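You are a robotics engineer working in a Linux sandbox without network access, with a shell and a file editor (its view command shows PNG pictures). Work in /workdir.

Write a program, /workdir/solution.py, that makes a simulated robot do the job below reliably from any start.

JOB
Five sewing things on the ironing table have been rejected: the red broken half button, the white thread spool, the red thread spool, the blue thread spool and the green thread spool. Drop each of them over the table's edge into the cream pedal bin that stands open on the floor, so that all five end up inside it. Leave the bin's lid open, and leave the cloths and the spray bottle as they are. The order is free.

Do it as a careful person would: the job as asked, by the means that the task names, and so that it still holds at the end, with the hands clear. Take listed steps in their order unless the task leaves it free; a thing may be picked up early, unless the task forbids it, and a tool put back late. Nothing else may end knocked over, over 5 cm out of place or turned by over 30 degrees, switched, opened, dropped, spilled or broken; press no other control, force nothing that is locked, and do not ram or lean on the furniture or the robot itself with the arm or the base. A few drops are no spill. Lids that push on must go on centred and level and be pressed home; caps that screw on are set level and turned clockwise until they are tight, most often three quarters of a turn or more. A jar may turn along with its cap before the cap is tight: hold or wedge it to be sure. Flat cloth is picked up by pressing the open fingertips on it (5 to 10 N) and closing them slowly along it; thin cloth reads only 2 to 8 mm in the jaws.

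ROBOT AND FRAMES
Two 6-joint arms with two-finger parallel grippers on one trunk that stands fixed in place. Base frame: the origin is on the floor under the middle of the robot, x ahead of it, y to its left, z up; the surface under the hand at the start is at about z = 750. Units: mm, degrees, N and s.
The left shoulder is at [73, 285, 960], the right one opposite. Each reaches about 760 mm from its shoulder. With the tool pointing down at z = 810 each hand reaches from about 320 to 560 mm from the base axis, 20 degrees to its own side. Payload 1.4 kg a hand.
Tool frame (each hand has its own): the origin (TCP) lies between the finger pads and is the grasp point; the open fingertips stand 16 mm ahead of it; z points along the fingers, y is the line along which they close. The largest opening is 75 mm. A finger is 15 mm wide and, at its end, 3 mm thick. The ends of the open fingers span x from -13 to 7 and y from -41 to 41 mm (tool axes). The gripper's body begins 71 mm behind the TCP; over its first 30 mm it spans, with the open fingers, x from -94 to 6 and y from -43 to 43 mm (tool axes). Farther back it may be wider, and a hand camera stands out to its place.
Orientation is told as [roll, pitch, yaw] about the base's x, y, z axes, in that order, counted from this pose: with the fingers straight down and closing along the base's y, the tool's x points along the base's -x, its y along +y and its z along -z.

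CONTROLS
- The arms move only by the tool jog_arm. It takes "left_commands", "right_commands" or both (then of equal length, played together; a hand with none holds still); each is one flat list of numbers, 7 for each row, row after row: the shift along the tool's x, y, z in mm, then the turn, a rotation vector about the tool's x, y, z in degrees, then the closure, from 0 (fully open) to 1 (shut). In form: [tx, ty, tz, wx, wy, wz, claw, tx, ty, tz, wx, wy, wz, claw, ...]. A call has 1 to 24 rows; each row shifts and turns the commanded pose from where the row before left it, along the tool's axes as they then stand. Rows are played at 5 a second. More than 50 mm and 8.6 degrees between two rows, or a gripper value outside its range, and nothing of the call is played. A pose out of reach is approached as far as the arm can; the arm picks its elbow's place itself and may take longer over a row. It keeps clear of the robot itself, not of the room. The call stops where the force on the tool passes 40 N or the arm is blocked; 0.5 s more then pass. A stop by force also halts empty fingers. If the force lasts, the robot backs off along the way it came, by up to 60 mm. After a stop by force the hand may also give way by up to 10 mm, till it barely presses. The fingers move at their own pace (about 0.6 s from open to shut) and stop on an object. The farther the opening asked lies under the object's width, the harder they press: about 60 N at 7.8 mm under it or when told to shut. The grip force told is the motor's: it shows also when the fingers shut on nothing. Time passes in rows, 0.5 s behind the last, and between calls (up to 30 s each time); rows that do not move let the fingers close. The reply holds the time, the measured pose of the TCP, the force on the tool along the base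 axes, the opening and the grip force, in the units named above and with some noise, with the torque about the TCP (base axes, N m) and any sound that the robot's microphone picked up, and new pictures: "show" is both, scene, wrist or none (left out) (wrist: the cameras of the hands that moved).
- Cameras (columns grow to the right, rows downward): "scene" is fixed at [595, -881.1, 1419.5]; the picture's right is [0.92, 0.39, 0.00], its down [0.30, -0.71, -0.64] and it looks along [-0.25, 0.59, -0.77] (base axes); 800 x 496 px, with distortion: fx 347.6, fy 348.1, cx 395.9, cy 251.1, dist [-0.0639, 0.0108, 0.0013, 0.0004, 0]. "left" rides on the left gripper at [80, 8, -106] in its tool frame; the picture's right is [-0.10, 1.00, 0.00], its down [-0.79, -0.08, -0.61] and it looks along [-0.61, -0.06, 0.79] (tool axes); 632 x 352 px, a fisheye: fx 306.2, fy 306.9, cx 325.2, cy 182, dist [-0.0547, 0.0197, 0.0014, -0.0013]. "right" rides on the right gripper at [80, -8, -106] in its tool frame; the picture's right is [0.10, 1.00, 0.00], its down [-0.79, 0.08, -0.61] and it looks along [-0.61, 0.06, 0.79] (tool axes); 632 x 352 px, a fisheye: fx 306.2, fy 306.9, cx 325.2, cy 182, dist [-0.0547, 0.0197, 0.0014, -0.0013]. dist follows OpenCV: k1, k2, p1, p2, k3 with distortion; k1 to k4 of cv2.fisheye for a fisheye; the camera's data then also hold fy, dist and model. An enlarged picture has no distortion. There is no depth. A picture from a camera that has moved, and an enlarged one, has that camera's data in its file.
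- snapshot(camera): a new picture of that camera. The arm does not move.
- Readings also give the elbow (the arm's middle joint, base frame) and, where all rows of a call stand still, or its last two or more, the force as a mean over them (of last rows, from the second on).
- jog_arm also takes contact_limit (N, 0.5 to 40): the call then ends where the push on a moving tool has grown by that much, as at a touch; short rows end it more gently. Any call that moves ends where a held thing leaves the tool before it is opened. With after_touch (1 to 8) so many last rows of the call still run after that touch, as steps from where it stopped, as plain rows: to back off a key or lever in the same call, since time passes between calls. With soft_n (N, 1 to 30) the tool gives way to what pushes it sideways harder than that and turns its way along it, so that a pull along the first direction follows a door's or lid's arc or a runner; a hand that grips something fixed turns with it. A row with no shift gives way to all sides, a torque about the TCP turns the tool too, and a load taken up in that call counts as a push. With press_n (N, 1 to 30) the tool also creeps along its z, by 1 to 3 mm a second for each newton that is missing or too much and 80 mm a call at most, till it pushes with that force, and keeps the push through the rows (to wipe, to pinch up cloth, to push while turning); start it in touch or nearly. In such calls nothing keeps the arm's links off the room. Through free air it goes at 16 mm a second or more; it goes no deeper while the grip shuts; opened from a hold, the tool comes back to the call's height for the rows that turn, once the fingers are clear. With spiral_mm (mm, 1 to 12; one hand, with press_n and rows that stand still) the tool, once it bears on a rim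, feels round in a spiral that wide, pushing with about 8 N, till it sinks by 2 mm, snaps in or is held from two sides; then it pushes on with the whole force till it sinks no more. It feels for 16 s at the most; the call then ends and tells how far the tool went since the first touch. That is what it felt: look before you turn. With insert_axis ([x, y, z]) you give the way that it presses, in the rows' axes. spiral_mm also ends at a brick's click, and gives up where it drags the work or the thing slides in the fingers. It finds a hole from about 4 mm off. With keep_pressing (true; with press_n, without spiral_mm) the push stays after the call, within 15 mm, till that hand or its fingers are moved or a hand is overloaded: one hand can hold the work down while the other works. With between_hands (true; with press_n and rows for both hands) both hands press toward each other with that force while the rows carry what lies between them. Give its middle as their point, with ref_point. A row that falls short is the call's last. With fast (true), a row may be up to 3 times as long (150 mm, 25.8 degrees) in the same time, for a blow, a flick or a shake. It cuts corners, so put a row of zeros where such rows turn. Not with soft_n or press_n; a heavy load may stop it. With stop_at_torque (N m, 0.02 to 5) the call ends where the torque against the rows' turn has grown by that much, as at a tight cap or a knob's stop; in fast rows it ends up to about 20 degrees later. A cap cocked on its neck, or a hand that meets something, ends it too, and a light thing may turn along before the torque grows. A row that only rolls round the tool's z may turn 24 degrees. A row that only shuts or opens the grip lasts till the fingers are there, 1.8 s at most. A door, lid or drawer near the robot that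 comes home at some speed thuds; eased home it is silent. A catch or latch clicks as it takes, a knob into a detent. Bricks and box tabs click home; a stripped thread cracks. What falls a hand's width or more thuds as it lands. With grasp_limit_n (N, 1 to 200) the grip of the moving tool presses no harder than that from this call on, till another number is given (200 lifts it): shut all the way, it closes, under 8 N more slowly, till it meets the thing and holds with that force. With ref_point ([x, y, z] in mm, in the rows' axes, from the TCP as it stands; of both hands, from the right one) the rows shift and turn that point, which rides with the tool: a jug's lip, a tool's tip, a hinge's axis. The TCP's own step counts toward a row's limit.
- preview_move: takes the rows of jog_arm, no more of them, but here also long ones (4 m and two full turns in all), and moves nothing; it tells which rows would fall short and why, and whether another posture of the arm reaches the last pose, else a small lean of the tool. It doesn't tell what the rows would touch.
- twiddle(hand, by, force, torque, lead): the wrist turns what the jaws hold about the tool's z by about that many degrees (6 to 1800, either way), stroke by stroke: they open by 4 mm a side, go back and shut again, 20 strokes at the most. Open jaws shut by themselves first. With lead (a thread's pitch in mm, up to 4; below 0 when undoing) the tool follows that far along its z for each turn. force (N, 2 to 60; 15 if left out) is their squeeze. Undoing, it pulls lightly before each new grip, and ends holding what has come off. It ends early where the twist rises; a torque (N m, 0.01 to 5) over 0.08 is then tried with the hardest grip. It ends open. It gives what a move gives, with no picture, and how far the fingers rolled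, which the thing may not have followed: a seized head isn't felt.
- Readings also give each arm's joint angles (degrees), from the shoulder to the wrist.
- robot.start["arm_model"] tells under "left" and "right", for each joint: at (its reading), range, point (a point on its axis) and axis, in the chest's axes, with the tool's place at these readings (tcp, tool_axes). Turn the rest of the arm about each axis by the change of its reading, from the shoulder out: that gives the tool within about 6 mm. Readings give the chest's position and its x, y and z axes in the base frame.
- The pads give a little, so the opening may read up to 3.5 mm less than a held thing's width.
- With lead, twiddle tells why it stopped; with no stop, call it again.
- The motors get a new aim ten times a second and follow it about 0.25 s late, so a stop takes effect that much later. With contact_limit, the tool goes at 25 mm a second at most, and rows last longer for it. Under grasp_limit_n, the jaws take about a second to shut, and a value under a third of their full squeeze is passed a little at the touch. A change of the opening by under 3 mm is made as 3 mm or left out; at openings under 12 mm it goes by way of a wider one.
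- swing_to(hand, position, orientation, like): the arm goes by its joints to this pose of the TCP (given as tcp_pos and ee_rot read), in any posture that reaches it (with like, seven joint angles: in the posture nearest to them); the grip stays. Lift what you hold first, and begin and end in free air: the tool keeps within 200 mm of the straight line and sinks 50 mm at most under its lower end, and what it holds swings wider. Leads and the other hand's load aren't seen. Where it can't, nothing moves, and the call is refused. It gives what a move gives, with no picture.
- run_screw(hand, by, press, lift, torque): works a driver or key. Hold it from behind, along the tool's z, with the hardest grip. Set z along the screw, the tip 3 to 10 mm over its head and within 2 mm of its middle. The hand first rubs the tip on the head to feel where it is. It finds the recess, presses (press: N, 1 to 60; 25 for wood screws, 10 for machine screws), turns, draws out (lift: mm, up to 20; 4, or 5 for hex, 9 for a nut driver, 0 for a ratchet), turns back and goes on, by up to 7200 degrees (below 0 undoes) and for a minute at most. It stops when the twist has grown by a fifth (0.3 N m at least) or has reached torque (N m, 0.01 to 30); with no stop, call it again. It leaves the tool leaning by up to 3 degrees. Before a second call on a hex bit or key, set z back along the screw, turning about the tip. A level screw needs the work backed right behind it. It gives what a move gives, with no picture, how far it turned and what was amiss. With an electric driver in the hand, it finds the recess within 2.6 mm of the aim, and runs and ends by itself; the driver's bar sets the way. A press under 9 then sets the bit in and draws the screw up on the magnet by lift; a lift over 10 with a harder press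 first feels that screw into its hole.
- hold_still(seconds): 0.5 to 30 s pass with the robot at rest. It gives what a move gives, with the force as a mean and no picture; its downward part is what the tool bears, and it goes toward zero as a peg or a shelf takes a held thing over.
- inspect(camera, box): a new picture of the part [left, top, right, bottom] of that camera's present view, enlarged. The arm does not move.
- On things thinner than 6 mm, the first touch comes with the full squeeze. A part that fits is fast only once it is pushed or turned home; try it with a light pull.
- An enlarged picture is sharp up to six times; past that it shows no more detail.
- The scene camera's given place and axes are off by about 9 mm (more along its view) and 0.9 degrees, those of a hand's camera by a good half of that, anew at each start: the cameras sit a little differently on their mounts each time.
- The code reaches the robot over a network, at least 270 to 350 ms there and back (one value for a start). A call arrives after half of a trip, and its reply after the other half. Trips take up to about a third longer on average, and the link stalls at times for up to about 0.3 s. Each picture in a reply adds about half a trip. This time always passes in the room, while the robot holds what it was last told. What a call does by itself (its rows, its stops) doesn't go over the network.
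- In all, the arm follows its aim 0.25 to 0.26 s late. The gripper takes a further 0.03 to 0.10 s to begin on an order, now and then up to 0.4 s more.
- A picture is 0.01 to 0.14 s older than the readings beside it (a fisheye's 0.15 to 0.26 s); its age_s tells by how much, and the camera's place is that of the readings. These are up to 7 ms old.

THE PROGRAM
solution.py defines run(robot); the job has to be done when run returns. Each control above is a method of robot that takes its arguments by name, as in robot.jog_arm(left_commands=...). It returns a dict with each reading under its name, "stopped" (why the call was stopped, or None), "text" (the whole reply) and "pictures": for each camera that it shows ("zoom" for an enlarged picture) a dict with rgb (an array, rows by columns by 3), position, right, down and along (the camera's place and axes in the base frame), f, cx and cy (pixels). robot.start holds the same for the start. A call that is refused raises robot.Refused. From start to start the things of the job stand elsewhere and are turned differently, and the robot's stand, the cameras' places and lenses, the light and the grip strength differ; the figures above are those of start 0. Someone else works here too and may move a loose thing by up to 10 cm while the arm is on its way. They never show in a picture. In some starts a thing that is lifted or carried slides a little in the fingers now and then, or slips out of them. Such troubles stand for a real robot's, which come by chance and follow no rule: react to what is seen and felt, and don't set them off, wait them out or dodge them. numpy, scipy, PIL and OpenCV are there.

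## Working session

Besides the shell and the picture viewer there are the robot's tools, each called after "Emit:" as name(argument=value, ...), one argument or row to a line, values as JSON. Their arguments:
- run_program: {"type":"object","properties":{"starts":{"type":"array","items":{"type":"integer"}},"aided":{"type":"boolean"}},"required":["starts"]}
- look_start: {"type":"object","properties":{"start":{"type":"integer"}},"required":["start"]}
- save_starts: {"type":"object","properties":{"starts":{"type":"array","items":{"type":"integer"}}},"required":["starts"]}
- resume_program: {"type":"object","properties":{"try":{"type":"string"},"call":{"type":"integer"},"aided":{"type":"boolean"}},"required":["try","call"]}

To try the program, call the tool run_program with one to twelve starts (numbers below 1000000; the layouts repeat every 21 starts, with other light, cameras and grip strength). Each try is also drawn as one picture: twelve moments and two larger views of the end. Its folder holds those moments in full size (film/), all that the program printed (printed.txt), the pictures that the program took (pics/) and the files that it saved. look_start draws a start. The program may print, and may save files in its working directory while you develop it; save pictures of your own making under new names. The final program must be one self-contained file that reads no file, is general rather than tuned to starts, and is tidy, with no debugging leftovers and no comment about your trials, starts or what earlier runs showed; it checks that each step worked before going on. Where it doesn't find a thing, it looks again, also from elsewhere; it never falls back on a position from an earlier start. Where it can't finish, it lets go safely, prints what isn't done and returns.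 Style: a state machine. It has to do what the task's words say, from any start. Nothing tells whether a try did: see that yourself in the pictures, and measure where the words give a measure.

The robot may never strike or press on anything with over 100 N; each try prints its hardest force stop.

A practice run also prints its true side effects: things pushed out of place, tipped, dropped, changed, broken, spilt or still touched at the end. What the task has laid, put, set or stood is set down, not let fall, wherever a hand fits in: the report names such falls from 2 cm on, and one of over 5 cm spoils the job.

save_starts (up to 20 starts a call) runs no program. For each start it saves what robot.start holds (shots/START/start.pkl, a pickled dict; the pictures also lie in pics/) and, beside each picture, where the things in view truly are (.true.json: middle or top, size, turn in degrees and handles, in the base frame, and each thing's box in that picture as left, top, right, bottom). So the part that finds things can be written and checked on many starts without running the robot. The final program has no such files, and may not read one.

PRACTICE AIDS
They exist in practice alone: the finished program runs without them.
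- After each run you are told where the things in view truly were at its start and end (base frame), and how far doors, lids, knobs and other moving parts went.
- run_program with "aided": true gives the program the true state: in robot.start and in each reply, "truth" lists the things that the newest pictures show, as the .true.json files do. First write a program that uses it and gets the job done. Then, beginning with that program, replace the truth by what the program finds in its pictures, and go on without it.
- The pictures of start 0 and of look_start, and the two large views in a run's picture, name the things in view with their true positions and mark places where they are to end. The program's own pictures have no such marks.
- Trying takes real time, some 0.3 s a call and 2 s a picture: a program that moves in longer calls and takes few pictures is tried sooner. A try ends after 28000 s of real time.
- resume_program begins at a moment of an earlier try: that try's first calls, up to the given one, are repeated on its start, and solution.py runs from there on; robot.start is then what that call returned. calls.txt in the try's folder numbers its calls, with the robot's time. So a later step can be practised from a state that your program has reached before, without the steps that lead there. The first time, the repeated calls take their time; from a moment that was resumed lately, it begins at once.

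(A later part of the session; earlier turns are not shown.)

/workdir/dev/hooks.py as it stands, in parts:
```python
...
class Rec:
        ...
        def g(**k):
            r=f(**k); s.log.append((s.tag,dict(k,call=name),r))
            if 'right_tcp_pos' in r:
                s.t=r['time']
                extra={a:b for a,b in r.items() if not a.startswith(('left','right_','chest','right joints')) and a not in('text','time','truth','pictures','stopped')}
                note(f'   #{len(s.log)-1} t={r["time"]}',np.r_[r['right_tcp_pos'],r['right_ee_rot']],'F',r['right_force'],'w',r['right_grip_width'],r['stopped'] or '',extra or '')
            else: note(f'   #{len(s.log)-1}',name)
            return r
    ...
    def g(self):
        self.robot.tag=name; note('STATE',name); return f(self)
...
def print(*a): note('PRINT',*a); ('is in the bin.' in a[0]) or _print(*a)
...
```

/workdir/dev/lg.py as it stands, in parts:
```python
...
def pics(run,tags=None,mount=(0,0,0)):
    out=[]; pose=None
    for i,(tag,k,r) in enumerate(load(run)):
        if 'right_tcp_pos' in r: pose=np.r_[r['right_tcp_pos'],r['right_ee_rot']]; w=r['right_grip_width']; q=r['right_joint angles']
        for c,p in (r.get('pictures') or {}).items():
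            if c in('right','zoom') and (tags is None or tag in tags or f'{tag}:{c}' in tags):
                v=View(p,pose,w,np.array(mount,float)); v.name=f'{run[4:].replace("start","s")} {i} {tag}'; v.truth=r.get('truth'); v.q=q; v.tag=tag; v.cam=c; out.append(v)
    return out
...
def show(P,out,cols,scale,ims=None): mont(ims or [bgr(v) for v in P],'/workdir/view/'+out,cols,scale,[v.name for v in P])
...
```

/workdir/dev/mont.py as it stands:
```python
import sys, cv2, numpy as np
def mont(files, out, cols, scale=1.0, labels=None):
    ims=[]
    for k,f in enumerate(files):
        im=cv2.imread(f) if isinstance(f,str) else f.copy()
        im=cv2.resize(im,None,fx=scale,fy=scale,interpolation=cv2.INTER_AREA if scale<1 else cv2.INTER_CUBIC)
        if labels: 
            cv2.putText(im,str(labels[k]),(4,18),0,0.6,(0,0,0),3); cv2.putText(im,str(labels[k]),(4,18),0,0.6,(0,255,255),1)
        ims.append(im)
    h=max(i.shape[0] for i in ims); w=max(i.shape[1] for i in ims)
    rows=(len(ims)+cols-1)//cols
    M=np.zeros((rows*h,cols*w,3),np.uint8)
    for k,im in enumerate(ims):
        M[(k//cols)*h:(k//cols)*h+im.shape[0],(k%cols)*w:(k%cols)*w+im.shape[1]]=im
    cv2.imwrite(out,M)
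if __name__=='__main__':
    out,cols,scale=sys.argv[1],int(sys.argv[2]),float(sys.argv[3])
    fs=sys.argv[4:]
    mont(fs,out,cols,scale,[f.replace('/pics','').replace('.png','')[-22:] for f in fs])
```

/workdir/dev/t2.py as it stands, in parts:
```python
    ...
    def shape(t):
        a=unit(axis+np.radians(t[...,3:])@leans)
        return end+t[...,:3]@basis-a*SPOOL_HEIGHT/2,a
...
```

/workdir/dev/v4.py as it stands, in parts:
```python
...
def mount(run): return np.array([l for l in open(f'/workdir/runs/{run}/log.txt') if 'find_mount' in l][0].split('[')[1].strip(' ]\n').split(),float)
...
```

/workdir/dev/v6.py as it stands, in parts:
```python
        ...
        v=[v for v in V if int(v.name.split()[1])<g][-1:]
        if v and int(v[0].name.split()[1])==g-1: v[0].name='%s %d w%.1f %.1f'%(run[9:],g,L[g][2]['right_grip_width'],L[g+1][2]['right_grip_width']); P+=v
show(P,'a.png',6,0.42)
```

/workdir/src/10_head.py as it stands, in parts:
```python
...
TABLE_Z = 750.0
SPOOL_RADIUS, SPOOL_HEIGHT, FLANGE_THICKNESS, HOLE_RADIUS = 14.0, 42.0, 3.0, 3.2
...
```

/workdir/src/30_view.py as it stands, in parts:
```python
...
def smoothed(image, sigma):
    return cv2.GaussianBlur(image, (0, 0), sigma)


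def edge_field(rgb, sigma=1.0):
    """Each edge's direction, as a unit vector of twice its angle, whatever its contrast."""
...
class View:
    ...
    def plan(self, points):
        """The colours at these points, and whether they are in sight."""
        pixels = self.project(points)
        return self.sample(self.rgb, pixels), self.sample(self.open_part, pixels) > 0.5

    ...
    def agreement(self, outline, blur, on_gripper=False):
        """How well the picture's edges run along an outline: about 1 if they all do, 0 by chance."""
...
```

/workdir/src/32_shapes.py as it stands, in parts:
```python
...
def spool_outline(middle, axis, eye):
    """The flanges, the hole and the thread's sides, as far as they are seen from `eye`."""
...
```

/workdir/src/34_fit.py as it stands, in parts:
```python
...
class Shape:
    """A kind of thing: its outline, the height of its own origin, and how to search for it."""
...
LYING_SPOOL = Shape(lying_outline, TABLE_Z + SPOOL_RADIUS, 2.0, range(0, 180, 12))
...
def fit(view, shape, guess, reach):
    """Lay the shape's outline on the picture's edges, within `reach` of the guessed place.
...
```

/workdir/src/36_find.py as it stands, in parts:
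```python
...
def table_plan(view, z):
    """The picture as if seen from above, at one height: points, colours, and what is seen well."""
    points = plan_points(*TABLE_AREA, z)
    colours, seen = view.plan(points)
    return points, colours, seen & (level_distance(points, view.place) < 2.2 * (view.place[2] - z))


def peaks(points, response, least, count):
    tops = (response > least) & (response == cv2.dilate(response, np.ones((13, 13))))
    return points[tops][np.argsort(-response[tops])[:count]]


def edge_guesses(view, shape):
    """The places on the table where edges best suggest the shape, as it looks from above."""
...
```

```bash
cd /workdir; for r in 010_start2 010_start7 010_start19 010_start10; do echo == $r; grep -B5 -A3 "STATE grip" runs/$r/log.txt | grep -v "snapshot\|inspect\|^--" | cut -c1-130 | head -42; done
```

```text
== 010_start2
  > fit button_outline [ 446.1 -114.4  754.4] -> [ 445.5 -116.1  754.4] t55 s0.67
   #39 t=66.2 [ 443.9 -115.3  766.2    0.3   -3.1   54.7] F [-2.8, -0.5, 5.2] w 36.0  
  > fit button_outline [ 445.5 -116.1  754.4] -> [ 443.7 -116.2  753.4] t51 s0.67
STATE grip
   #42 t=69.5 [ 443.1 -114.4  766.2    0.5   -3.1   54.6] F [-3.1, -1.0, 5.4] w 20.8  
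   #43 t=70.9 [ 443.1 -114.4  766.2    0.4   -3.1   54.6] F [-1.3, -0.1, 4.2] w 20.8  
   #44 t=73.4 [ 440.  -117.2  819.     1.1   -1.6   54.6] F [1.4, 0.0, -2.1] w 20.8  
  > fit button_outline [ 447.3 -117.3  755.2] -> [ 447.6 -117.4  754.7] t74 s0.64
   #70 t=119.1 [ 450.5 -112.5  766.9    0.6   -0.5  -14.7] F [-4.3, -1.6, 4.0] w 36.0  
  > fit button_outline [ 447.6 -117.4  754.7] -> [ 447.5 -117.7  755. ] t74 s0.64
STATE grip
   #73 t=122.8 [ 452.4 -110.1  766.7    1.5   -0.6  -14.6] F [-1.0, -0.1, 3.9] w 13.6  
   #74 t=124.2 [ 452.4 -110.1  766.7    1.5   -0.6  -14.6] F [-0.8, 0.3, 4.5] w 13.6  
   #75 t=126.6 [ 444.7 -114.8  820.1   -0.4    1.2  -14.6] F [-0.4, 0.5, -2.3] w 13.6  
  > fit button_outline [ 452.1 -114.4  755.1] -> [ 451.8 -116.   754.7] t103 s0.69
   #92 t=156.6 [ 450.6 -115.7  767.3    0.8    0.1  -77.5] F [-0.7, -0.3, 4.7] w 35.6  
  > fit button_outline [ 451.8 -116.   754.7] -> [ 450.  -117.6  753.7] t103 s0.72
STATE grip
   #95 t=159.8 [ 451.  -114.3  767.4    0.9    0.4  -77.3] F [-0.6, -1.1, 5.6] w 20.8  
   #96 t=161.1 [ 451.  -114.3  767.4    0.9    0.4  -77.3] F [-0.7, 0.0, 5.7] w 20.8  
   #97 t=163.6 [ 446.6 -117.7  819.2   -1.     0.2  -77.5] F [0.3, -0.1, -1.9] w 20.8  
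  > fit button_outline [ 457.4 -115.7  752.1] -> [ 455.7 -118.   755.3] t128 s0.68
   #114 t=196.1 [ 453.7 -113.7  766.6   -0.1   -1.9   37.8] F [-4.0, -1.8, 4.1] w 35.6  
  > fit button_outline [ 455.7 -118.   755.3] -> [ 456.2 -119.   754.4] t127 s0.69
STATE grip
   #117 t=199.8 [ 452.9 -112.3  766.3    0.5   -1.8   37.6] F [1.9, 0.8, 3.7] w 13.6  
   #118 t=201.1 [ 452.9 -112.3  766.3    0.5   -1.8   37.7] F [1.3, 0.8, 3.9] w 13.6  
   #119 t=203.6 [ 449.7 -116.3  819.4    0.8    0.2   37.6] F [3.7, 1.3, -2.5] w 13.6  
  > fit button_outline [ 460.4 -119.1  754.4] -> [ 461.2 -121.1  752.8] t155 s0.65
   #139 t=239.1 [ 461.  -118.9  766.8    0.8   -0.6  -25.3] F [-5.2, -1.1, 3.7] w 35.6  
  > fit button_outline [ 461.2 -121.1  752.8] -> [ 460.9 -122.2  753.3] t156 s0.65
STATE grip
   #142 t=242.3 [ 462.9 -116.7  766.7    1.5   -0.6  -25.3] F [1.3, -0.8, 4.9] w 20.8  
   #143 t=243.7 [ 462.9 -116.7  766.7    1.5   -0.6  -25.3] F [1.7, 0.0, 3.5] w 20.8  
   #144 t=246.1 [ 457.4 -122.4  819.1   -0.7    0.9  -25.3] F [-0.8, 0.5, -2.6] w 20.8  
STATE straddle_spool
   #155 t=268.2 [399.5 -52.7 783.3   0.   -1.4  35.9] F [1.0, -0.2, 2.0] w 56.0  
   #156 t=269.7 [396.3 -55.6 778.4  -0.1  -0.2  36.4] F [1.5, 1.5, 0.8] w 56.0  
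  > fit standing_outline [396.7 -54.5 793.4] -> [395.8 -56.5 794.7] t-1 s0.55
STATE grip
   #158 t=272.8 [395.9 -56.  778.2  -0.2  -0.1  36.6] F [2.0, 0.6, 1.2] w 25.2  
   #159 t=274.1 [395.8 -56.  778.2  -0.2  -0.1  36.6] F [1.6, 0.7, 1.6] w 25.2  
== 010_start7
  > fit button_outline [330.5 -99.6 751. ] -> [331.4 -98.5 751.8] t136 s0.69
   #35 t=54.6 [328.4 -95.3 765.   -0.1  -0.6  45.9] F [-1.7, -0.7, 6.9] w 36.0  
  > fit button_outline [331.4 -98.5 751.8] -> [331.5 -98.3 751.4] t136 s0.66
STATE grip
   #38 t=62.0 [330.  -96.9 765.2  -1.   -0.6  46.1] F [-1.5, -0.5, 6.3] w 23.4  
   #39 t=63.4 [330.  -96.9 765.2  -1.   -0.6  46.1] F [-2.2, -0.4, 6.7] w 23.1  
   #40 t=65.9 [325.8 -98.4 819.1  -0.1   0.8  46.1] F [-0.7, -0.4, -2.7] w 0.0  
  > fit button_outline [329.8 -99.9 751.3] -> [ 332.1 -100.4  751.3] t137 s0.66
   #65 t=104.0 [ 329.6 -100.5  764.9   -0.3    3.5  134.6] F [-1.7, -1.9, 7.2] w 36.0  
  > fit button_outline [ 332.1 -100.4  751.3] -> [331.8 -99.9 750.7] t137 s0.60
STATE grip
   #68 t=107.7 [ 325.7 -104.4  764.6    1.1    3.6  134.6] F [-3.0, -1.8, 7.2] w 20.8  
   #69 t=109.1 [ 325.7 -104.4  764.6    1.1    3.6  134.6] F [-3.9, -1.6, 7.9] w 20.8  
   #70 t=111.5 [ 325.9 -100.5  818.6    1.2    3.6  135. ] F [0.4, -1.0, -2.3] w 20.8  
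  > fit button_outline [330.5 -98.3 751.6] -> [330.7 -97.2 750.8] t155 s0.67
   #101 t=163.6 [328.7 -95.1 764.8  -0.2  -0.3  65.5] F [-0.2, 0.1, 5.1] w 36.0  
  > fit button_outline [330.7 -97.2 750.8] -> [330.5 -97.5 751.1] t155 s0.69
STATE grip
   #104 t=171.0 [330.  -95.4 764.9  -0.8  -0.2  65.6] F [-1.1, 0.9, 5.2] w 25.4  
   #105 t=172.4 [329.9 -95.4 764.9  -0.8  -0.2  65.6] F [-1.3, 1.0, 5.5] w 25.4  
SETBACK the fingers missed the red half button
  > fit button_outline [328.5 -97.4 752.9] -> [331.  -97.3 750.2] t155 s0.58
   #130 t=210.6 [330.3 -98.2 766.   -0.5   4.  -22.1] F [-2.9, -1.2, 7.2] w 36.0  
  > fit button_outline [331.  -97.3 750.2] -> [330.  -96.4 752.3] t156 s0.63
STATE grip
   #133 t=214.0 [330.1 -98.5 766.1  -0.5   4.1 -21.9] F [-2.6, -2.7, 8.9] w 21.1  
   #134 t=215.3 [330.1 -98.5 766.1  -0.5   4.1 -21.9] F [-2.3, -2.4, 8.5] w 20.8  
   #135 t=217.9 [329.1 -99.7 820.2  -1.6   5.  -22.4] F [-1.2, -0.8, -2.7] w 20.8  
  > fit button_outline [331.5 -98.1 750.4] -> [331.7 -97.4 750.1] t178 s0.67
   #161 t=260.6 [328.6 -96.6 765.7  -0.3  -0.4  88.7] F [-2.9, -1.8, 6.4] w 35.6  
  > fit button_outline [331.7 -97.4 750.1] -> [331.5 -97.5 750.3] t178 s0.67
STATE grip
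   #164 t=264.2 [322.  -97.2 765.4   1.4  -0.2  88.2] F [-2.2, -0.6, 7.9] w 13.5  
   #165 t=265.5 [322.  -97.2 765.4   1.4  -0.2  88.2] F [-1.9, 0.4, 6.2] w 13.5  
   #166 t=267.8 [322.4 -99.5 817.9   1.1   0.3  88.4] F [0.8, 1.2, -2.5] w 13.5  
  > fit button_outline [333.2 -96.5 752. ] -> [333.3 -95.8 751.3] t207 s0.59
   #186 t=305.6 [332.5 -96.4 765.6   0.2   0.1  26. ] F [-1.8, -0.6, 5.6] w 36.0  
  > fit button_outline [333.3 -95.8 751.3] -> [334.  -96.1 750.9] t206 s0.62
STATE grip
   #189 t=309.0 [332.5 -95.5 765.9   0.6   0.1  25.9] F [-0.3, 0.8, 5.6] w 21.1  
   #190 t=310.4 [332.5 -95.5 765.9   0.6   0.1  25.9] F [-0.2, 1.0, 4.7] w 21.1  
   #191 t=312.7 [329.6 -98.4 818.    0.3   1.5  25.9] F [-1.7, -0.1, -1.5] w 21.1  
== 010_start19
  > fit button_outline [383.5 186.3 752.1] -> [383.4 187.5 751.4] t260 s0.80
   #82 t=133.8 [383.7 185.2 767.4  -0.3 -25.7  79.7] F [-1.2, -4.3, 3.9] w 36.0  
  > fit button_outline [383.4 187.5 751.4] -> [383.1 187.9 751.7] t261 s0.80
STATE grip
   #85 t=137.3 [383.6 187.1 767.1   0.1 -26.   79.6] F [-4.7, -8.6, 3.3] w 20.9  
   #86 t=138.7 [383.6 187.1 767.2   0.1 -26.   79.6] F [-4.6, -6.0, 2.3] w 20.9  
   #87 t=141.1 [375.5 166.  813.6   0.4 -24.9  79.6] F [4.7, 7.5, -1.1] w 20.9  
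== 010_start10
  > fit button_outline [354.3 -42.5 754.4] -> [355.7 -46.2 752.7] t146 s0.71
   #25 t=42.0 [350.3 -44.7 765.7   0.2  -0.4  57.9] F [-3.5, -2.5, 5.6] w 36.1  
  > fit button_outline [355.7 -46.2 752.7] -> [356.4 -48.5 752.9] t145 s0.63
STATE grip
   #28 t=45.6 [347.1 -43.  764.9   0.9  -0.2  57.9] F [-3.7, -1.8, 4.7] w 13.4  
   #29 t=47.0 [347.1 -43.  764.9   0.9  -0.2  57.9] F [-3.1, -2.0, 6.3] w 13.4  
   #30 t=49.4 [349.9 -46.8 818.8   0.9   1.1  57.9] F [0.1, 0.2, -1.7] w 13.4  
  > fit button_outline [366.8 -41.6 753.9] -> [366.8 -43.5 754.3] t175 s0.60
   #50 t=85.1 [366.2 -42.9 769.2   0.6  -3.1  -4.9] F [-2.7, -2.0, 4.6] w 36.1  
  > fit button_outline [366.8 -43.5 754.3] -> [367.8 -43.3 752.9] t172 s0.58
STATE grip
   #53 t=88.4 [368.4 -39.7 769.1   1.3  -3.4  -4.9] F [-1.6, -0.6, 6.0] w 20.9  
   #54 t=89.7 [368.4 -39.7 769.2   1.4  -3.4  -4.9] F [0.5, -0.9, 5.0] w 20.9  
   #55 t=92.0 [361.4 -43.9 819.3  -0.1  -1.7  -4.8] F [-0.1, 0.5, -2.4] w 20.9  
  > fit button_outline [369.3 -42.3 753.7] -> [369.2 -44.2 752.4] t201 s0.64
   #75 t=128.8 [364.4 -45.7 764.2  -0.9  -0.5 111.8] F [-4.2, -2.0, 6.6] w 35.6  
  > fit button_outline [369.2 -44.2 752.4] -> [369.7 -44.8 751.9] t201 s0.66
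STATE grip
   #78 t=132.5 [368.2 -43.1 764.2  -1.6  -0.6 111.9] F [0.1, 1.1, 5.5] w 13.6  
   #79 t=133.8 [368.2 -43.1 764.2  -1.6  -0.6 111.9] F [-0.7, 1.2, 5.9] w 13.6  
   #80 t=136.3 [364.2 -49.9 819.7   0.7   0.4 111.9] F [0.0, -0.2, -1.7] w 13.4  
  > fit button_outline [374.1 -42.2 751.8] -> [374.2 -42.4 751.4] t226 s0.63
   #104 t=180.6 [372.8 -42.4 766.1   0.2  -1.3  45.8] F [-4.6, -3.1, 5.0] w 35.6  
  > fit button_outline [374.2 -42.4 751.4] -> [374.2 -42.1 751.8] t226 s0.61
STATE grip
   #107 t=183.8 [372.9 -41.3 766.    0.4  -1.5  45.9] F [-0.6, 1.8, 4.1] w 20.9  
   #108 t=185.3 [372.9 -41.3 766.    0.4  -1.5  45.9] F [-0.8, 1.1, 3.4] w 20.9  
   #109 t=187.7 [369.5 -45.3 817.9   0.4   0.2  45.9] F [-0.5, 0.0, -2.3] w 20.9  
  > fit button_outline [384.  -42.2 752.8] -> [384.7 -42.9 752.2] t251 s0.73
   #129 t=224.3 [382.5 -47.9 770.5   0.2  -9.5 -18.5] F [-5.4, -4.2, 5.8] w 35.9  
  > fit button_outline [384.7 -42.9 752.2] -> [385.  -42.8 752.3] t251 s0.72
STATE grip
   #132 t=228.4 [390.  -41.  770.7   2.1 -10.5 -18.9] F [0.2, 0.5, 0.2] w 0.0 stopped in row 1 (right hand): the held thing left t
   #133 t=229.7 [390.1 -41.  770.7   2.1 -10.5 -18.9] F [0.2, 0.3, 0.4] w 0.0  
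SETBACK the fingers missed the red half button
  > fit standing_outline [476.5 -43.8 795.3] -> [477.5 -50.6 793.3] t-1 s0.58
   #226 t=355.2 [479.7 -51.  779.9  -0.2 -11.5  29.5] F [1.4, 0.5, -0.4] w 56.3  
  > fit standing_outline [477.5 -50.6 793.3] -> [477.8 -50.7 794.2] t-0 s0.57
STATE grip
   #228 t=358.0 [479.7 -51.2 779.8  -0.2 -11.5  29.5] F [0.9, 0.6, 0.8] w 25.3  
   #229 t=359.4 [479.7 -51.2 779.8  -0.2 -11.5  29.5] F [1.0, 0.9, 0.9] w 25.3  
   #230 t=361.7 [466.5 -57.7 828.6  -0.3 -10.   29.6] F [-0.7, -1.4, -3.0] w 25.3  
```

```bash
cd /workdir/dev; cat v4.py | head -20; cat > w1.py <<'EOF'
from lg import *
from v4 import mount
for run in ('010_start2','010_start7'):
    P=[p for p in pics(run,['lying'],mount(run)) if p.cam=='right']
    print(run,len(P))
    show(P[:6],run+'.png',3,0.8)
EOF
python w1.py; cd ../view; python -c "
import cv2,numpy as np
a=cv2.imread('010_start2.png');b=cv2.imread('010_start7.png');cv2.imwrite('a.png',np.vstack([a,b]))"
```

```text
from lg import *
def mount(run): return np.array([l for l in open(f'/workdir/runs/{run}/log.txt') if 'find_mount' in l][0].split('[')[1].strip(' ]\n').split(),float)
if __name__=='__main__':
  run='008_start0'
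  P=[v for v in pics(run,['approach'],mount(run)) if v.pose[4]<-40][:1]
  run='008_start9'
  P+=[v for v in pics(run,['approach','close_in'],mount(run)) if v.pose[4]>30][2:5]+pics(run,['lower'],mount(run))[:2]
  show(P,'a.png',3,0.9)
010_start2 15
010_start7 15
```

View /workdir/view/a.png

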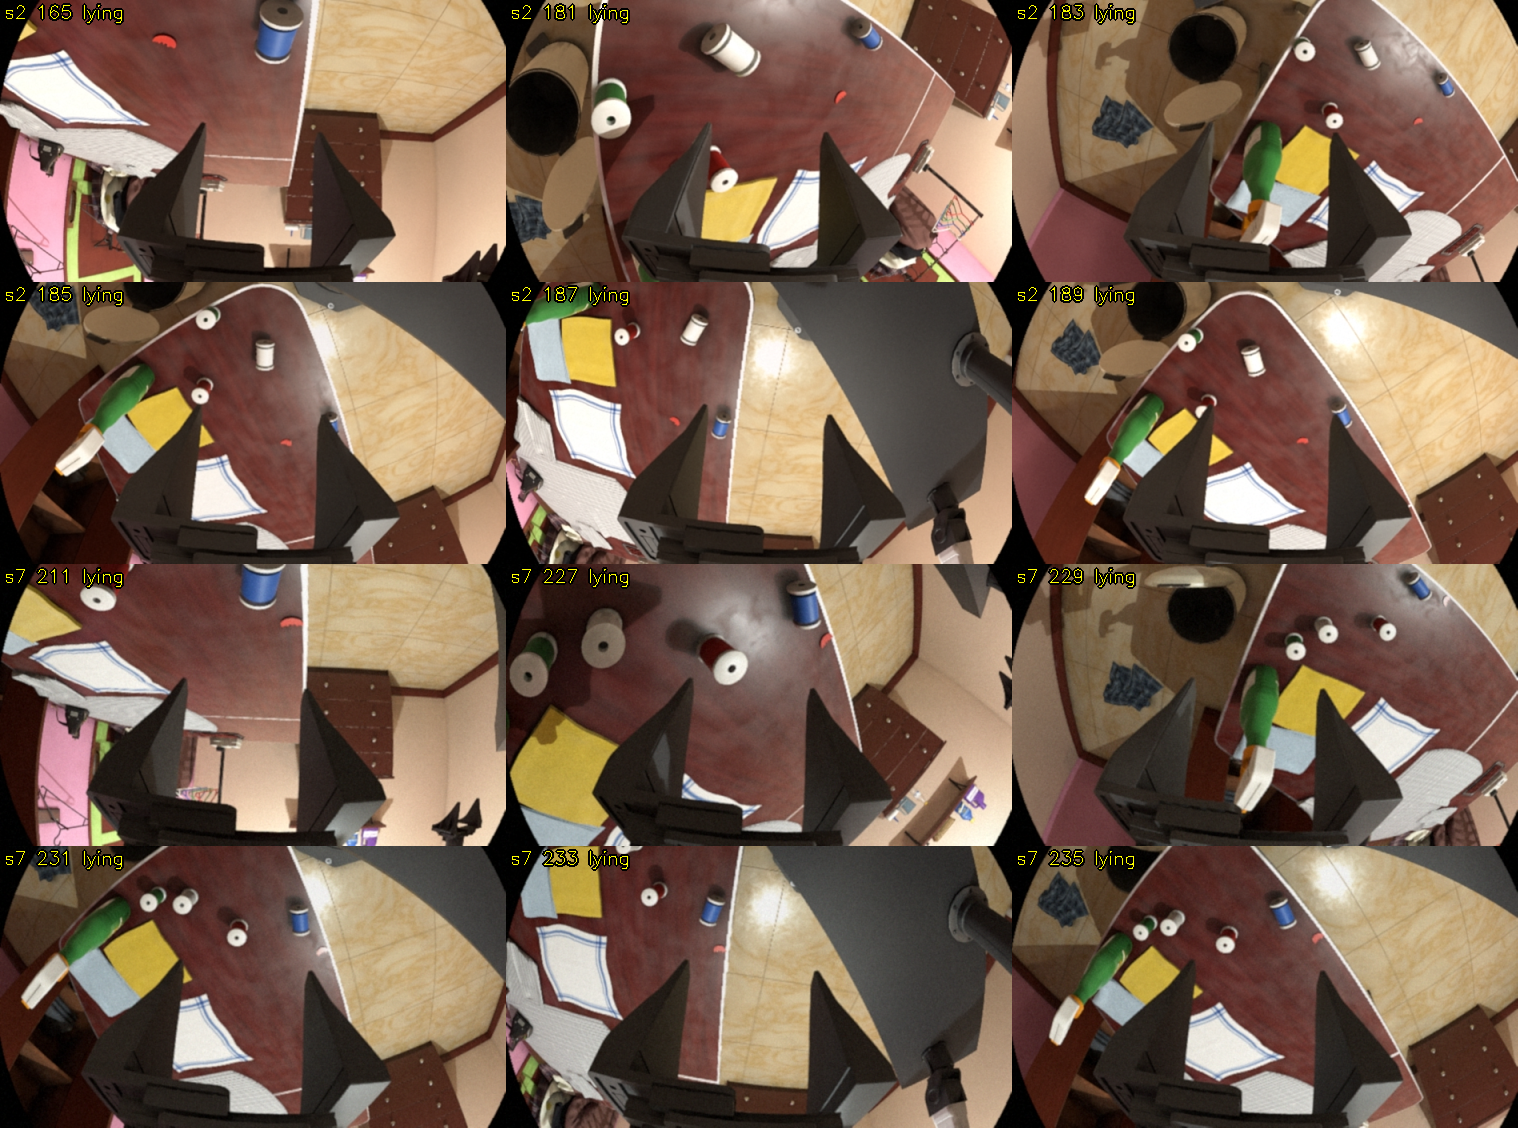

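```bash
cd /workdir/dev; cat > w2.py <<'EOF'
from lg import *
from v4 import mount
TR={'010_start2':[(300,-231,-71),(384,-67,123)],'010_start7':[(293,-162,-60)]}
run=sys.argv[1]
P=[p for p in pics(run,['lying'],mount(run)) if p.cam=='right']
out=[]
for v in P:
    t0=time.time(); G=edge_guesses(v,LYING_SPOOL); t1=time.time()
    F=[fit(v,LYING_SPOOL,g,4) for g in G]
    s=''
    for k,f in enumerate(F):
        d=min(np.hypot(f.place[0]-t[0],f.place[1]-t[1]) for t in TR[run])
        if f.score>0.25 or d<30: s+=' %s%d:%.2f'%('*' if d<30 else '',k,f.score)+('(%d,%d,%d t%d)'%(*f.place,f.turn) if f.score>0.3 or d<30 else '')
    vis=[int(v.plan(np.array([[t[0],t[1],764.]]))[1][0]) for t in TR[run]]
    print(v.name,vis,'%.1f %.1f'%(t1-t0,time.time()-t1),s)
EOF
python w2.py 010_start2 > /tmp/a & python w2.py 010_start7 > /tmp/b; wait; cat /tmp/a /tmp/b
```

```text
s2 165 lying [0, 1] 0.2 0.5  *0:0.55(396,-45,762 t135) *1:0.47(373,-62,757 t124) 2:0.42(381,-1,774 t136) 3:0.40(425,-10,771 t136) 4:0.27 5:0.45(421,39,771 t136) 6:0.39(449,7,770 t136) 7:0.38(461,20,764 t136) 9:0.36(415,-79,758 t128)
s2 181 lying [1, 1] 0.2 0.5  *0:0.65(302,-233,764 t20) *3:0.48(376,-70,753 t137) *4:0.50(376,-70,753 t137) 5:0.45(284,-348,740 t58) 7:0.33(248,-428,761 t14) 9:0.47(207,-314,751 t44)
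s2 183 lying [1, 1] 0.2 0.5  0:0.41(654,224,759 t138) *2:0.42(301,-230,763 t21) 3:0.25 5:0.32(664,-587,753 t18) 6:0.41(691,-550,751 t65) 7:0.51(581,-496,737 t74) 8:0.45(397,-99,747 t129) 9:0.50(600,-550,748 t63)
s2 185 lying [1, 0] 0.2 0.5  *0:0.47(299,-224,768 t21) 1:0.43(662,-515,761 t59) 2:0.51(539,-509,770 t56) 3:0.40(443,-534,735 t47) 4:0.56(476,-518,784 t54) 5:0.50(130,358,758 t1) 6:0.55(292,-398,751 t45) 7:0.42(711,-544,738 t59) 9:0.54(471,-447,754 t58)
s2 187 lying [1, 1] 0.2 0.5  0:0.57(391,-37,755 t135) *1:0.48(295,-217,768 t20) 4:0.38(612,189,758 t136)
s2 189 lying [1, 0] 0.2 0.6  *0:0.49(297,-221,770 t20) *1:0.55(373,-63,741 t134) 2:0.56(571,-560,798 t47) 4:0.44(517,-454,764 t47) 7:0.27
s2 191 lying [1, 1] 0.2 0.6  0:0.29 *2:0.44(391,-44,749 t34) *4:0.44(306,-217,753 t19)
s2 193 lying [1, 1] 0.3 0.5  0:0.51(449,-549,743 t46) *1:0.41(378,-72,777 t35) *3:0.49(307,-218,747 t110) 5:0.55(295,-409,763 t45) 6:0.57(276,-380,748 t45) 7:0.50(538,-512,767 t57)
s2 195 lying [1, 1] 0.2 0.5  0:0.55(609,-460,730 t87) 1:0.28 3:0.48(731,-421,740 t80) 4:0.53(668,-411,746 t82) 5:0.37(537,148,761 t138)
s2 197 lying [0, 0] 0.2 0.5  0:0.49(574,-477,755 t77) 2:0.57(681,-458,763 t73)
s2 199 lying [1, 1] 0.3 0.5  0:0.58(518,-565,751 t55) 3:0.52(383,-485,749 t46) *5:0.50(300,-230,764 t21) 7:0.27 8:0.45(635,-499,753 t60) 9:0.43(133,-510,753 t172)
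s2 201 lying [1, 1] 0.2 0.5  *0:0.56(303,-223,755 t20) 1:0.42(390,-483,762 t44) *2:0.48(380,-63,771 t33) 7:0.31(437,-348,751 t45)
s2 203 lying [0, 1] 0.2 0.6  1:0.32(118,354,763 t5) 2:0.33(117,344,758 t4) 3:0.36(564,194,744 t131) 4:0.32(119,320,762 t4) 7:0.27 8:0.30(115,305,748 t5) 9:0.45(335,-87,755 t133)
s2 205 lying [0, 0] 0.3 0.5  4:0.50(419,83,761 t135) 5:0.26 8:0.48(397,60,760 t133) 9:0.29
s2 207 lying [0, 0] 0.3 0.5  0:0.43(678,244,754 t138) 1:0.43(680,246,753 t138) 2:0.48(691,261,786 t138) 4:0.46(567,-279,744 t41) 6:0.28 8:0.44(693,266,773 t137)
s7 211 lying [1] 0.2 0.5  0:0.43(326,-53,768 t135) *1:0.41(297,-159,757 t30) 2:0.29 3:0.28 4:0.29 7:0.48(327,-113,770 t135) 8:0.45(371,-74,751 t134) 9:0.47(388,-58,768 t135)
s7 227 lying [1] 0.2 0.5  *0:0.46(291,-156,766 t30) *1:0.20(298,-190,746 t161) 4:0.47(301,-245,761 t147) *5:0.26(273,-173,756 t125)
s7 229 lying [1] 0.2 0.5  *0:0.38(286,-165,779 t31) 1:0.56(412,-604,731 t44) 3:0.52(432,-557,787 t45) 6:0.42(543,-615,727 t57) 7:0.47(495,-534,752 t62)
s7 231 lying [1] 0.2 0.5  *0:0.56(283,-158,767 t134) *1:0.59(265,-173,743 t134) 4:0.49(131,233,768 t1) 6:0.51(131,165,770 t0) 7:0.49(131,212,763 t0) 8:0.38(392,-396,758 t39) 9:0.51(130,180,756 t0)
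s7 233 lying [1] 0.2 0.5  *0:0.54(301,-161,730 t30) 1:0.56(263,-182,752 t133) 2:0.46(611,163,746 t134)
s7 235 lying [1] 0.2 0.5  *0:0.55(296,-161,739 t29) 1:0.54(262,-179,752 t133) 2:0.40(395,-404,753 t38)
s7 237 lying [1] 0.2 0.5  0:0.52(265,-175,759 t129) *1:0.44(294,-152,738 t25) 2:0.33(562,167,754 t137) 5:0.26 9:0.39(195,-191,764 t137)
s7 239 lying [1] 0.2 0.5  0:0.55(470,-567,762 t44) 7:0.38(392,-394,766 t38) 9:0.48(330,-99,752 t141)
s7 241 lying [1] 0.2 0.5  0:0.33(606,170,760 t139) 1:0.26 *3:0.45(272,-161,757 t132) 4:0.44(613,-552,750 t65) 5:0.55(553,-529,764 t70) *6:0.43(284,-169,781 t29) 7:0.54(573,-535,759 t70) 9:0.47(527,-517,731 t77)
s7 243 lying [0] 0.2 0.5  1:0.60(243,-431,772 t44) 2:0.27 5:0.56(385,-583,781 t45)
s7 245 lying [0] 0.2 0.5  0:0.41(462,-45,760 t151) 4:0.41(492,-505,744 t58) 7:0.28
s7 247 lying [1] 0.2 0.5  *0:0.53(294,-152,744 t29) *1:0.57(266,-171,757 t127) 3:0.40(387,-384,766 t39) 4:0.49(740,-163,772 t104) 7:0.41(520,-569,756 t40)
s7 249 lying [0] 0.2 0.5  2:0.31(542,162,763 t131) 5:0.32(131,5,775 t1) 9:0.30(555,179,749 t128)
s7 251 lying [0] 0.3 0.6  2:0.28 5:0.30 6:0.27
s7 253 lying [0] 0.2 0.5  0:0.44(621,169,757 t135) 1:0.47(668,214,762 t134) 4:0.43(597,144,779 t135) 5:0.44(615,163,762 t136) 9:0.32(619,175,767 t134)
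```

```bash
cd /workdir/dev; cat > w3.py <<'EOF'
from lg import *
from v4 import mount
import lg
TR={'010_start2':[(300,-231,-71),(384,-67,123)],'010_start7':[(293,-162,-60)]}
def lying_outline(middle, frame, eye):
    points,directions,weights=spool_outline(middle, frame[..., 0], eye)
    lengthwise=np.abs((directions*frame[...,None,:,0]).sum(-1))>0.9
    return points,directions,weights*np.where(lengthwise,3,1)
LY=Shape(lying_outline, TABLE_Z + SPOOL_RADIUS, 2.0, range(0, 180, 12))
def guesses(view, shape):
    points, colours, seen = table_plan(view, shape.z)
    field = edge_field(colours, 0.6) * cv2.erode(np.float32(seen), np.ones((3, 3)))[..., None]
    step, half = points[0, 1, 0] - points[0, 0, 0], 20
    response = np.zeros(seen.shape, np.float32); best=np.zeros(seen.shape)
    for turn in shape.turns:
        frame = Rotation.from_euler("z", turn, degrees=True).as_matrix()
        spots, directions, weights = shape.outline(np.zeros(3), frame, np.array([1, 1, 1e4]))
        M=[]
        for w in parts(spots,directions,frame)*weights:
            stencil = np.zeros((2 * half + 1, 2 * half + 1), np.complex64)
            columns, rows = (half + spots[:, :2] / step).round().astype(int).T
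            np.add.at(stencil, (rows, columns), w * (directions @ [1, 1j, 0]) ** 2 / w.sum())
            M.append(sum(cv2.filter2D(field[..., k], -1, smoothed(part, 0.8)) for k, part in enumerate((stencil.real, stencil.imag))))
        m=np.min(M,0)+0.3*np.mean(M,0); best[m>response]=turn
        response = np.maximum(response, m)
    return peaks(np.dstack([points,best,response]), response * seen, 0.1, 10)
def parts(spots,directions,frame):
    x,y,_=(spots@frame).T; L=np.abs(directions@frame[:,0])>0.9
    return np.array([L&(y>0),L&(y<0),~L&(x>0),~L&(x<0)])
def partscores(v,f):
    p,d,w=f.shape.outline(f.place,f.frame,v.place)
    return np.array([v.agreement((p,d,w*m),1) for m in parts(p-f.place,d,f.frame)])
if __name__=='__main__':
  run=sys.argv[1]
  P=[p for p in pics(run,['lying'],mount(run)) if p.cam=='right']
  for v in P:
    t0=time.time(); G=guesses(v,LY); t1=time.time()
    F=[fit(v,LY,g[:3],4) for g in G]
    s=''
    for k,f in enumerate(F):
        d=min(np.hypot(f.place[0]-t[0],f.place[1]-t[1]) for t in TR[run]); ps=partscores(v,f)
        if ps.min()>0.12 or d<22: s+=' %s%d[%.2f]:%.2f/%.2f'%('*' if d<22 else '',k,G[k,4],f.score,ps.min())+('(%d,%d,%d t%d)'%(*f.place,f.turn))
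    vis=[int(v.plan(np.array([[t[0],t[1],764.]]))[1][0]) for t in TR[run]]
    print(v.name,vis,'%.1f %.1f'%(t1-t0,time.time()-t1),s)
EOF
python w3.py 010_start2 > /tmp/a & python w3.py 010_start7 > /tmp/b; wait; cat /tmp/a /tmp/b
```

```text
s2 165 lying [0, 1] 0.9 0.4  *0[0.17]:0.62/0.59(385,-59,767 t34)
s2 181 lying [1, 1] 0.9 0.6  *0[0.24]:0.68/0.56(301,-233,766 t20) *1[0.18]:0.47/0.34(382,-67,769 t33) 2[0.16]:0.49/0.18(282,-347,745 t59) *3[0.15]:0.40/0.13(288,-239,740 t111) *5[0.13]:0.40/0.10(290,-238,744 t111) *6[0.12]:0.35/-0.09(383,-70,756 t32)
s2 183 lying [1, 1] 0.9 0.6  *0[0.24]:0.53/0.26(301,-230,763 t20) *1[0.23]:0.42/0.39(373,-80,782 t35) 3[0.18]:0.44/0.16(662,-589,751 t16) *4[0.18]:0.38/0.14(381,-69,743 t150)
s2 185 lying [1, 0] 0.9 0.6  *0[0.24]:0.58/0.30(297,-225,773 t20) 1[0.20]:0.39/0.17(520,-549,750 t61) *3[0.16]:0.46/0.23(287,-228,742 t112) 5[0.15]:0.29/0.26(361,-331,732 t84)
s2 187 lying [1, 1] 0.9 0.6  0[0.29]:0.50/0.27(385,-42,764 t134) *1[0.25]:0.58/0.29(295,-217,770 t20) *2[0.21]:0.52/0.18(366,-62,748 t133) 3[0.20]:0.29/0.28(358,-325,728 t86)
s2 189 lying [1, 0] 0.9 0.6  *0[0.24]:0.59/0.32(295,-221,773 t19) 1[0.21]:0.27/0.20(364,-335,723 t84) *3[0.19]:0.51/0.18(371,-65,744 t132) *5[0.14]:0.30/0.14(282,-230,751 t87) 7[0.13]:0.35/0.22(263,-327,785 t47) 8[0.13]:0.44/0.13(328,-365,760 t46)
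s2 191 lying [1, 1] 0.9 0.6  *0[0.27]:0.50/0.36(384,-58,769 t33) *1[0.25]:0.53/0.36(305,-219,756 t19) 4[0.17]:0.35/0.12(360,-326,734 t87)
s2 193 lying [1, 1] 0.9 0.6  *0[0.26]:0.44/0.35(380,-69,774 t36) *1[0.22]:0.54/0.20(300,-229,769 t20) *4[0.18]:0.40/-0.00(372,-65,744 t132)
s2 195 lying [1, 1] 0.9 0.6  0[0.22]:0.33/0.14(393,-335,730 t78) *1[0.22]:0.47/0.31(304,-228,755 t20) 2[0.21]:0.39/0.31(371,-86,780 t35) 3[0.20]:0.28/0.12(475,-523,760 t53) 5[0.17]:0.19/0.18(258,-216,751 t0) *6[0.17]:0.36/0.08(381,-71,746 t151) 7[0.16]:0.31/0.17(232,-223,769 t148) 8[0.16]:0.22/0.15(315,-150,754 t160) 9[0.16]:0.23/0.17(304,-184,753 t88)
s2 197 lying [0, 0] 0.9 0.6  1[0.18]:0.46/0.18(252,-437,755 t54) 6[0.13]:0.34/0.17(266,-328,784 t110)
s2 199 lying [1, 1] 0.9 0.6  *1[0.21]:0.58/0.31(299,-230,766 t20) 2[0.20]:0.23/0.14(352,-336,747 t95)
s2 201 lying [1, 1] 0.9 0.6  *0[0.25]:0.51/0.46(380,-61,770 t33) *1[0.24]:0.64/0.39(298,-226,769 t20) *4[0.15]:0.43/0.06(370,-57,743 t132)
s2 203 lying [0, 1] 0.9 0.6  *0[0.20]:0.50/0.32(378,-55,766 t33) 2[0.15]:0.43/0.18(356,-69,762 t124)
s2 205 lying [0, 0] 0.9 0.6  7[0.12]:0.26/0.12(217,239,762 t133)
s2 207 lying [0, 0] 0.9 0.6  2[0.12]:0.37/0.15(551,-274,750 t130) 4[0.11]:0.41/0.18(543,-270,791 t125)
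s7 211 lying [1] 0.9 0.4  *0[0.17]:0.53/0.23(296,-160,759 t29)
s7 227 lying [1] 0.9 0.6  *0[0.29]:0.49/0.42(291,-157,767 t29) 2[0.18]:0.39/0.17(304,-241,757 t150) 3[0.17]:0.28/0.13(272,-170,753 t118)
s7 229 lying [1] 0.9 0.6  *0[0.27]:0.44/0.28(285,-166,780 t33) 1[0.22]:0.40/0.20(270,-162,757 t128) 5[0.14]:0.38/0.17(349,-232,770 t126) 6[0.14]:0.37/0.12(402,-594,729 t45)
s7 231 lying [1] 0.9 0.6  *0[0.27]:0.57/0.38(297,-151,731 t29) 1[0.20]:0.53/0.27(265,-173,741 t133) 3[0.17]:0.26/0.14(454,373,766 t71) 6[0.15]:0.45/0.13(297,-422,759 t43)
s7 233 lying [1] 0.9 0.6  *0[0.25]:0.60/0.42(297,-163,738 t30) 5[0.16]:0.51/0.18(264,-182,748 t132) 7[0.13]:0.21/0.14(425,-180,762 t40)
s7 235 lying [1] 0.9 0.6  *0[0.27]:0.61/0.45(294,-162,743 t30) 2[0.18]:0.31/0.17(309,-437,774 t56) 3[0.16]:0.40/0.23(327,-364,746 t55) 5[0.15]:0.49/0.13(264,-179,744 t133)
s7 237 lying [1] 0.9 0.6  *0[0.29]:0.51/0.35(293,-154,742 t26) 1[0.26]:0.43/0.25(262,-173,746 t128) 8[0.15]:0.35/0.21(341,-239,765 t120) 9[0.14]:0.35/0.17(309,-135,774 t139)
s7 239 lying [1] 0.9 0.6  0[0.19]:0.41/0.23(301,-419,753 t47) *7[0.14]:0.43/0.19(298,-144,732 t29) 8[0.14]:0.35/0.13(343,-247,780 t107)
s7 241 lying [1] 0.9 0.6  *0[0.27]:0.47/0.39(284,-170,782 t30) *1[0.26]:0.34/0.06(274,-155,741 t127) 2[0.19]:0.29/0.21(265,-167,725 t113) 3[0.16]:0.47/0.16(538,-531,763 t149) 6[0.15]:0.30/0.18(289,-364,779 t137) 7[0.14]:0.39/0.16(361,-217,749 t125) 8[0.14]:0.29/0.16(329,-264,748 t129)
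s7 243 lying [0] 0.9 0.6  0[0.16]:0.42/0.14(322,-412,728 t63) 3[0.13]:0.37/0.15(360,-233,766 t130)
s7 245 lying [0] 0.9 0.6  2[0.19]:0.40/0.12(302,-359,750 t66) 5[0.16]:0.26/0.13(314,-333,770 t72)
s7 247 lying [1] 0.9 0.6  *0[0.30]:0.62/0.45(294,-152,744 t29) 1[0.20]:0.50/0.22(266,-171,757 t126) 6[0.13]:0.23/0.14(216,22,762 t120)
s7 249 lying [0] 0.9 0.6  3[0.12]:0.23/0.15(191,122,763 t120)
s7 251 lying [0] 0.9 0.6 
s7 253 lying [0] 0.9 0.4  1[0.14]:0.24/0.12(295,146,752 t133) 3[0.12]:0.19/0.13(317,178,747 t38)
```

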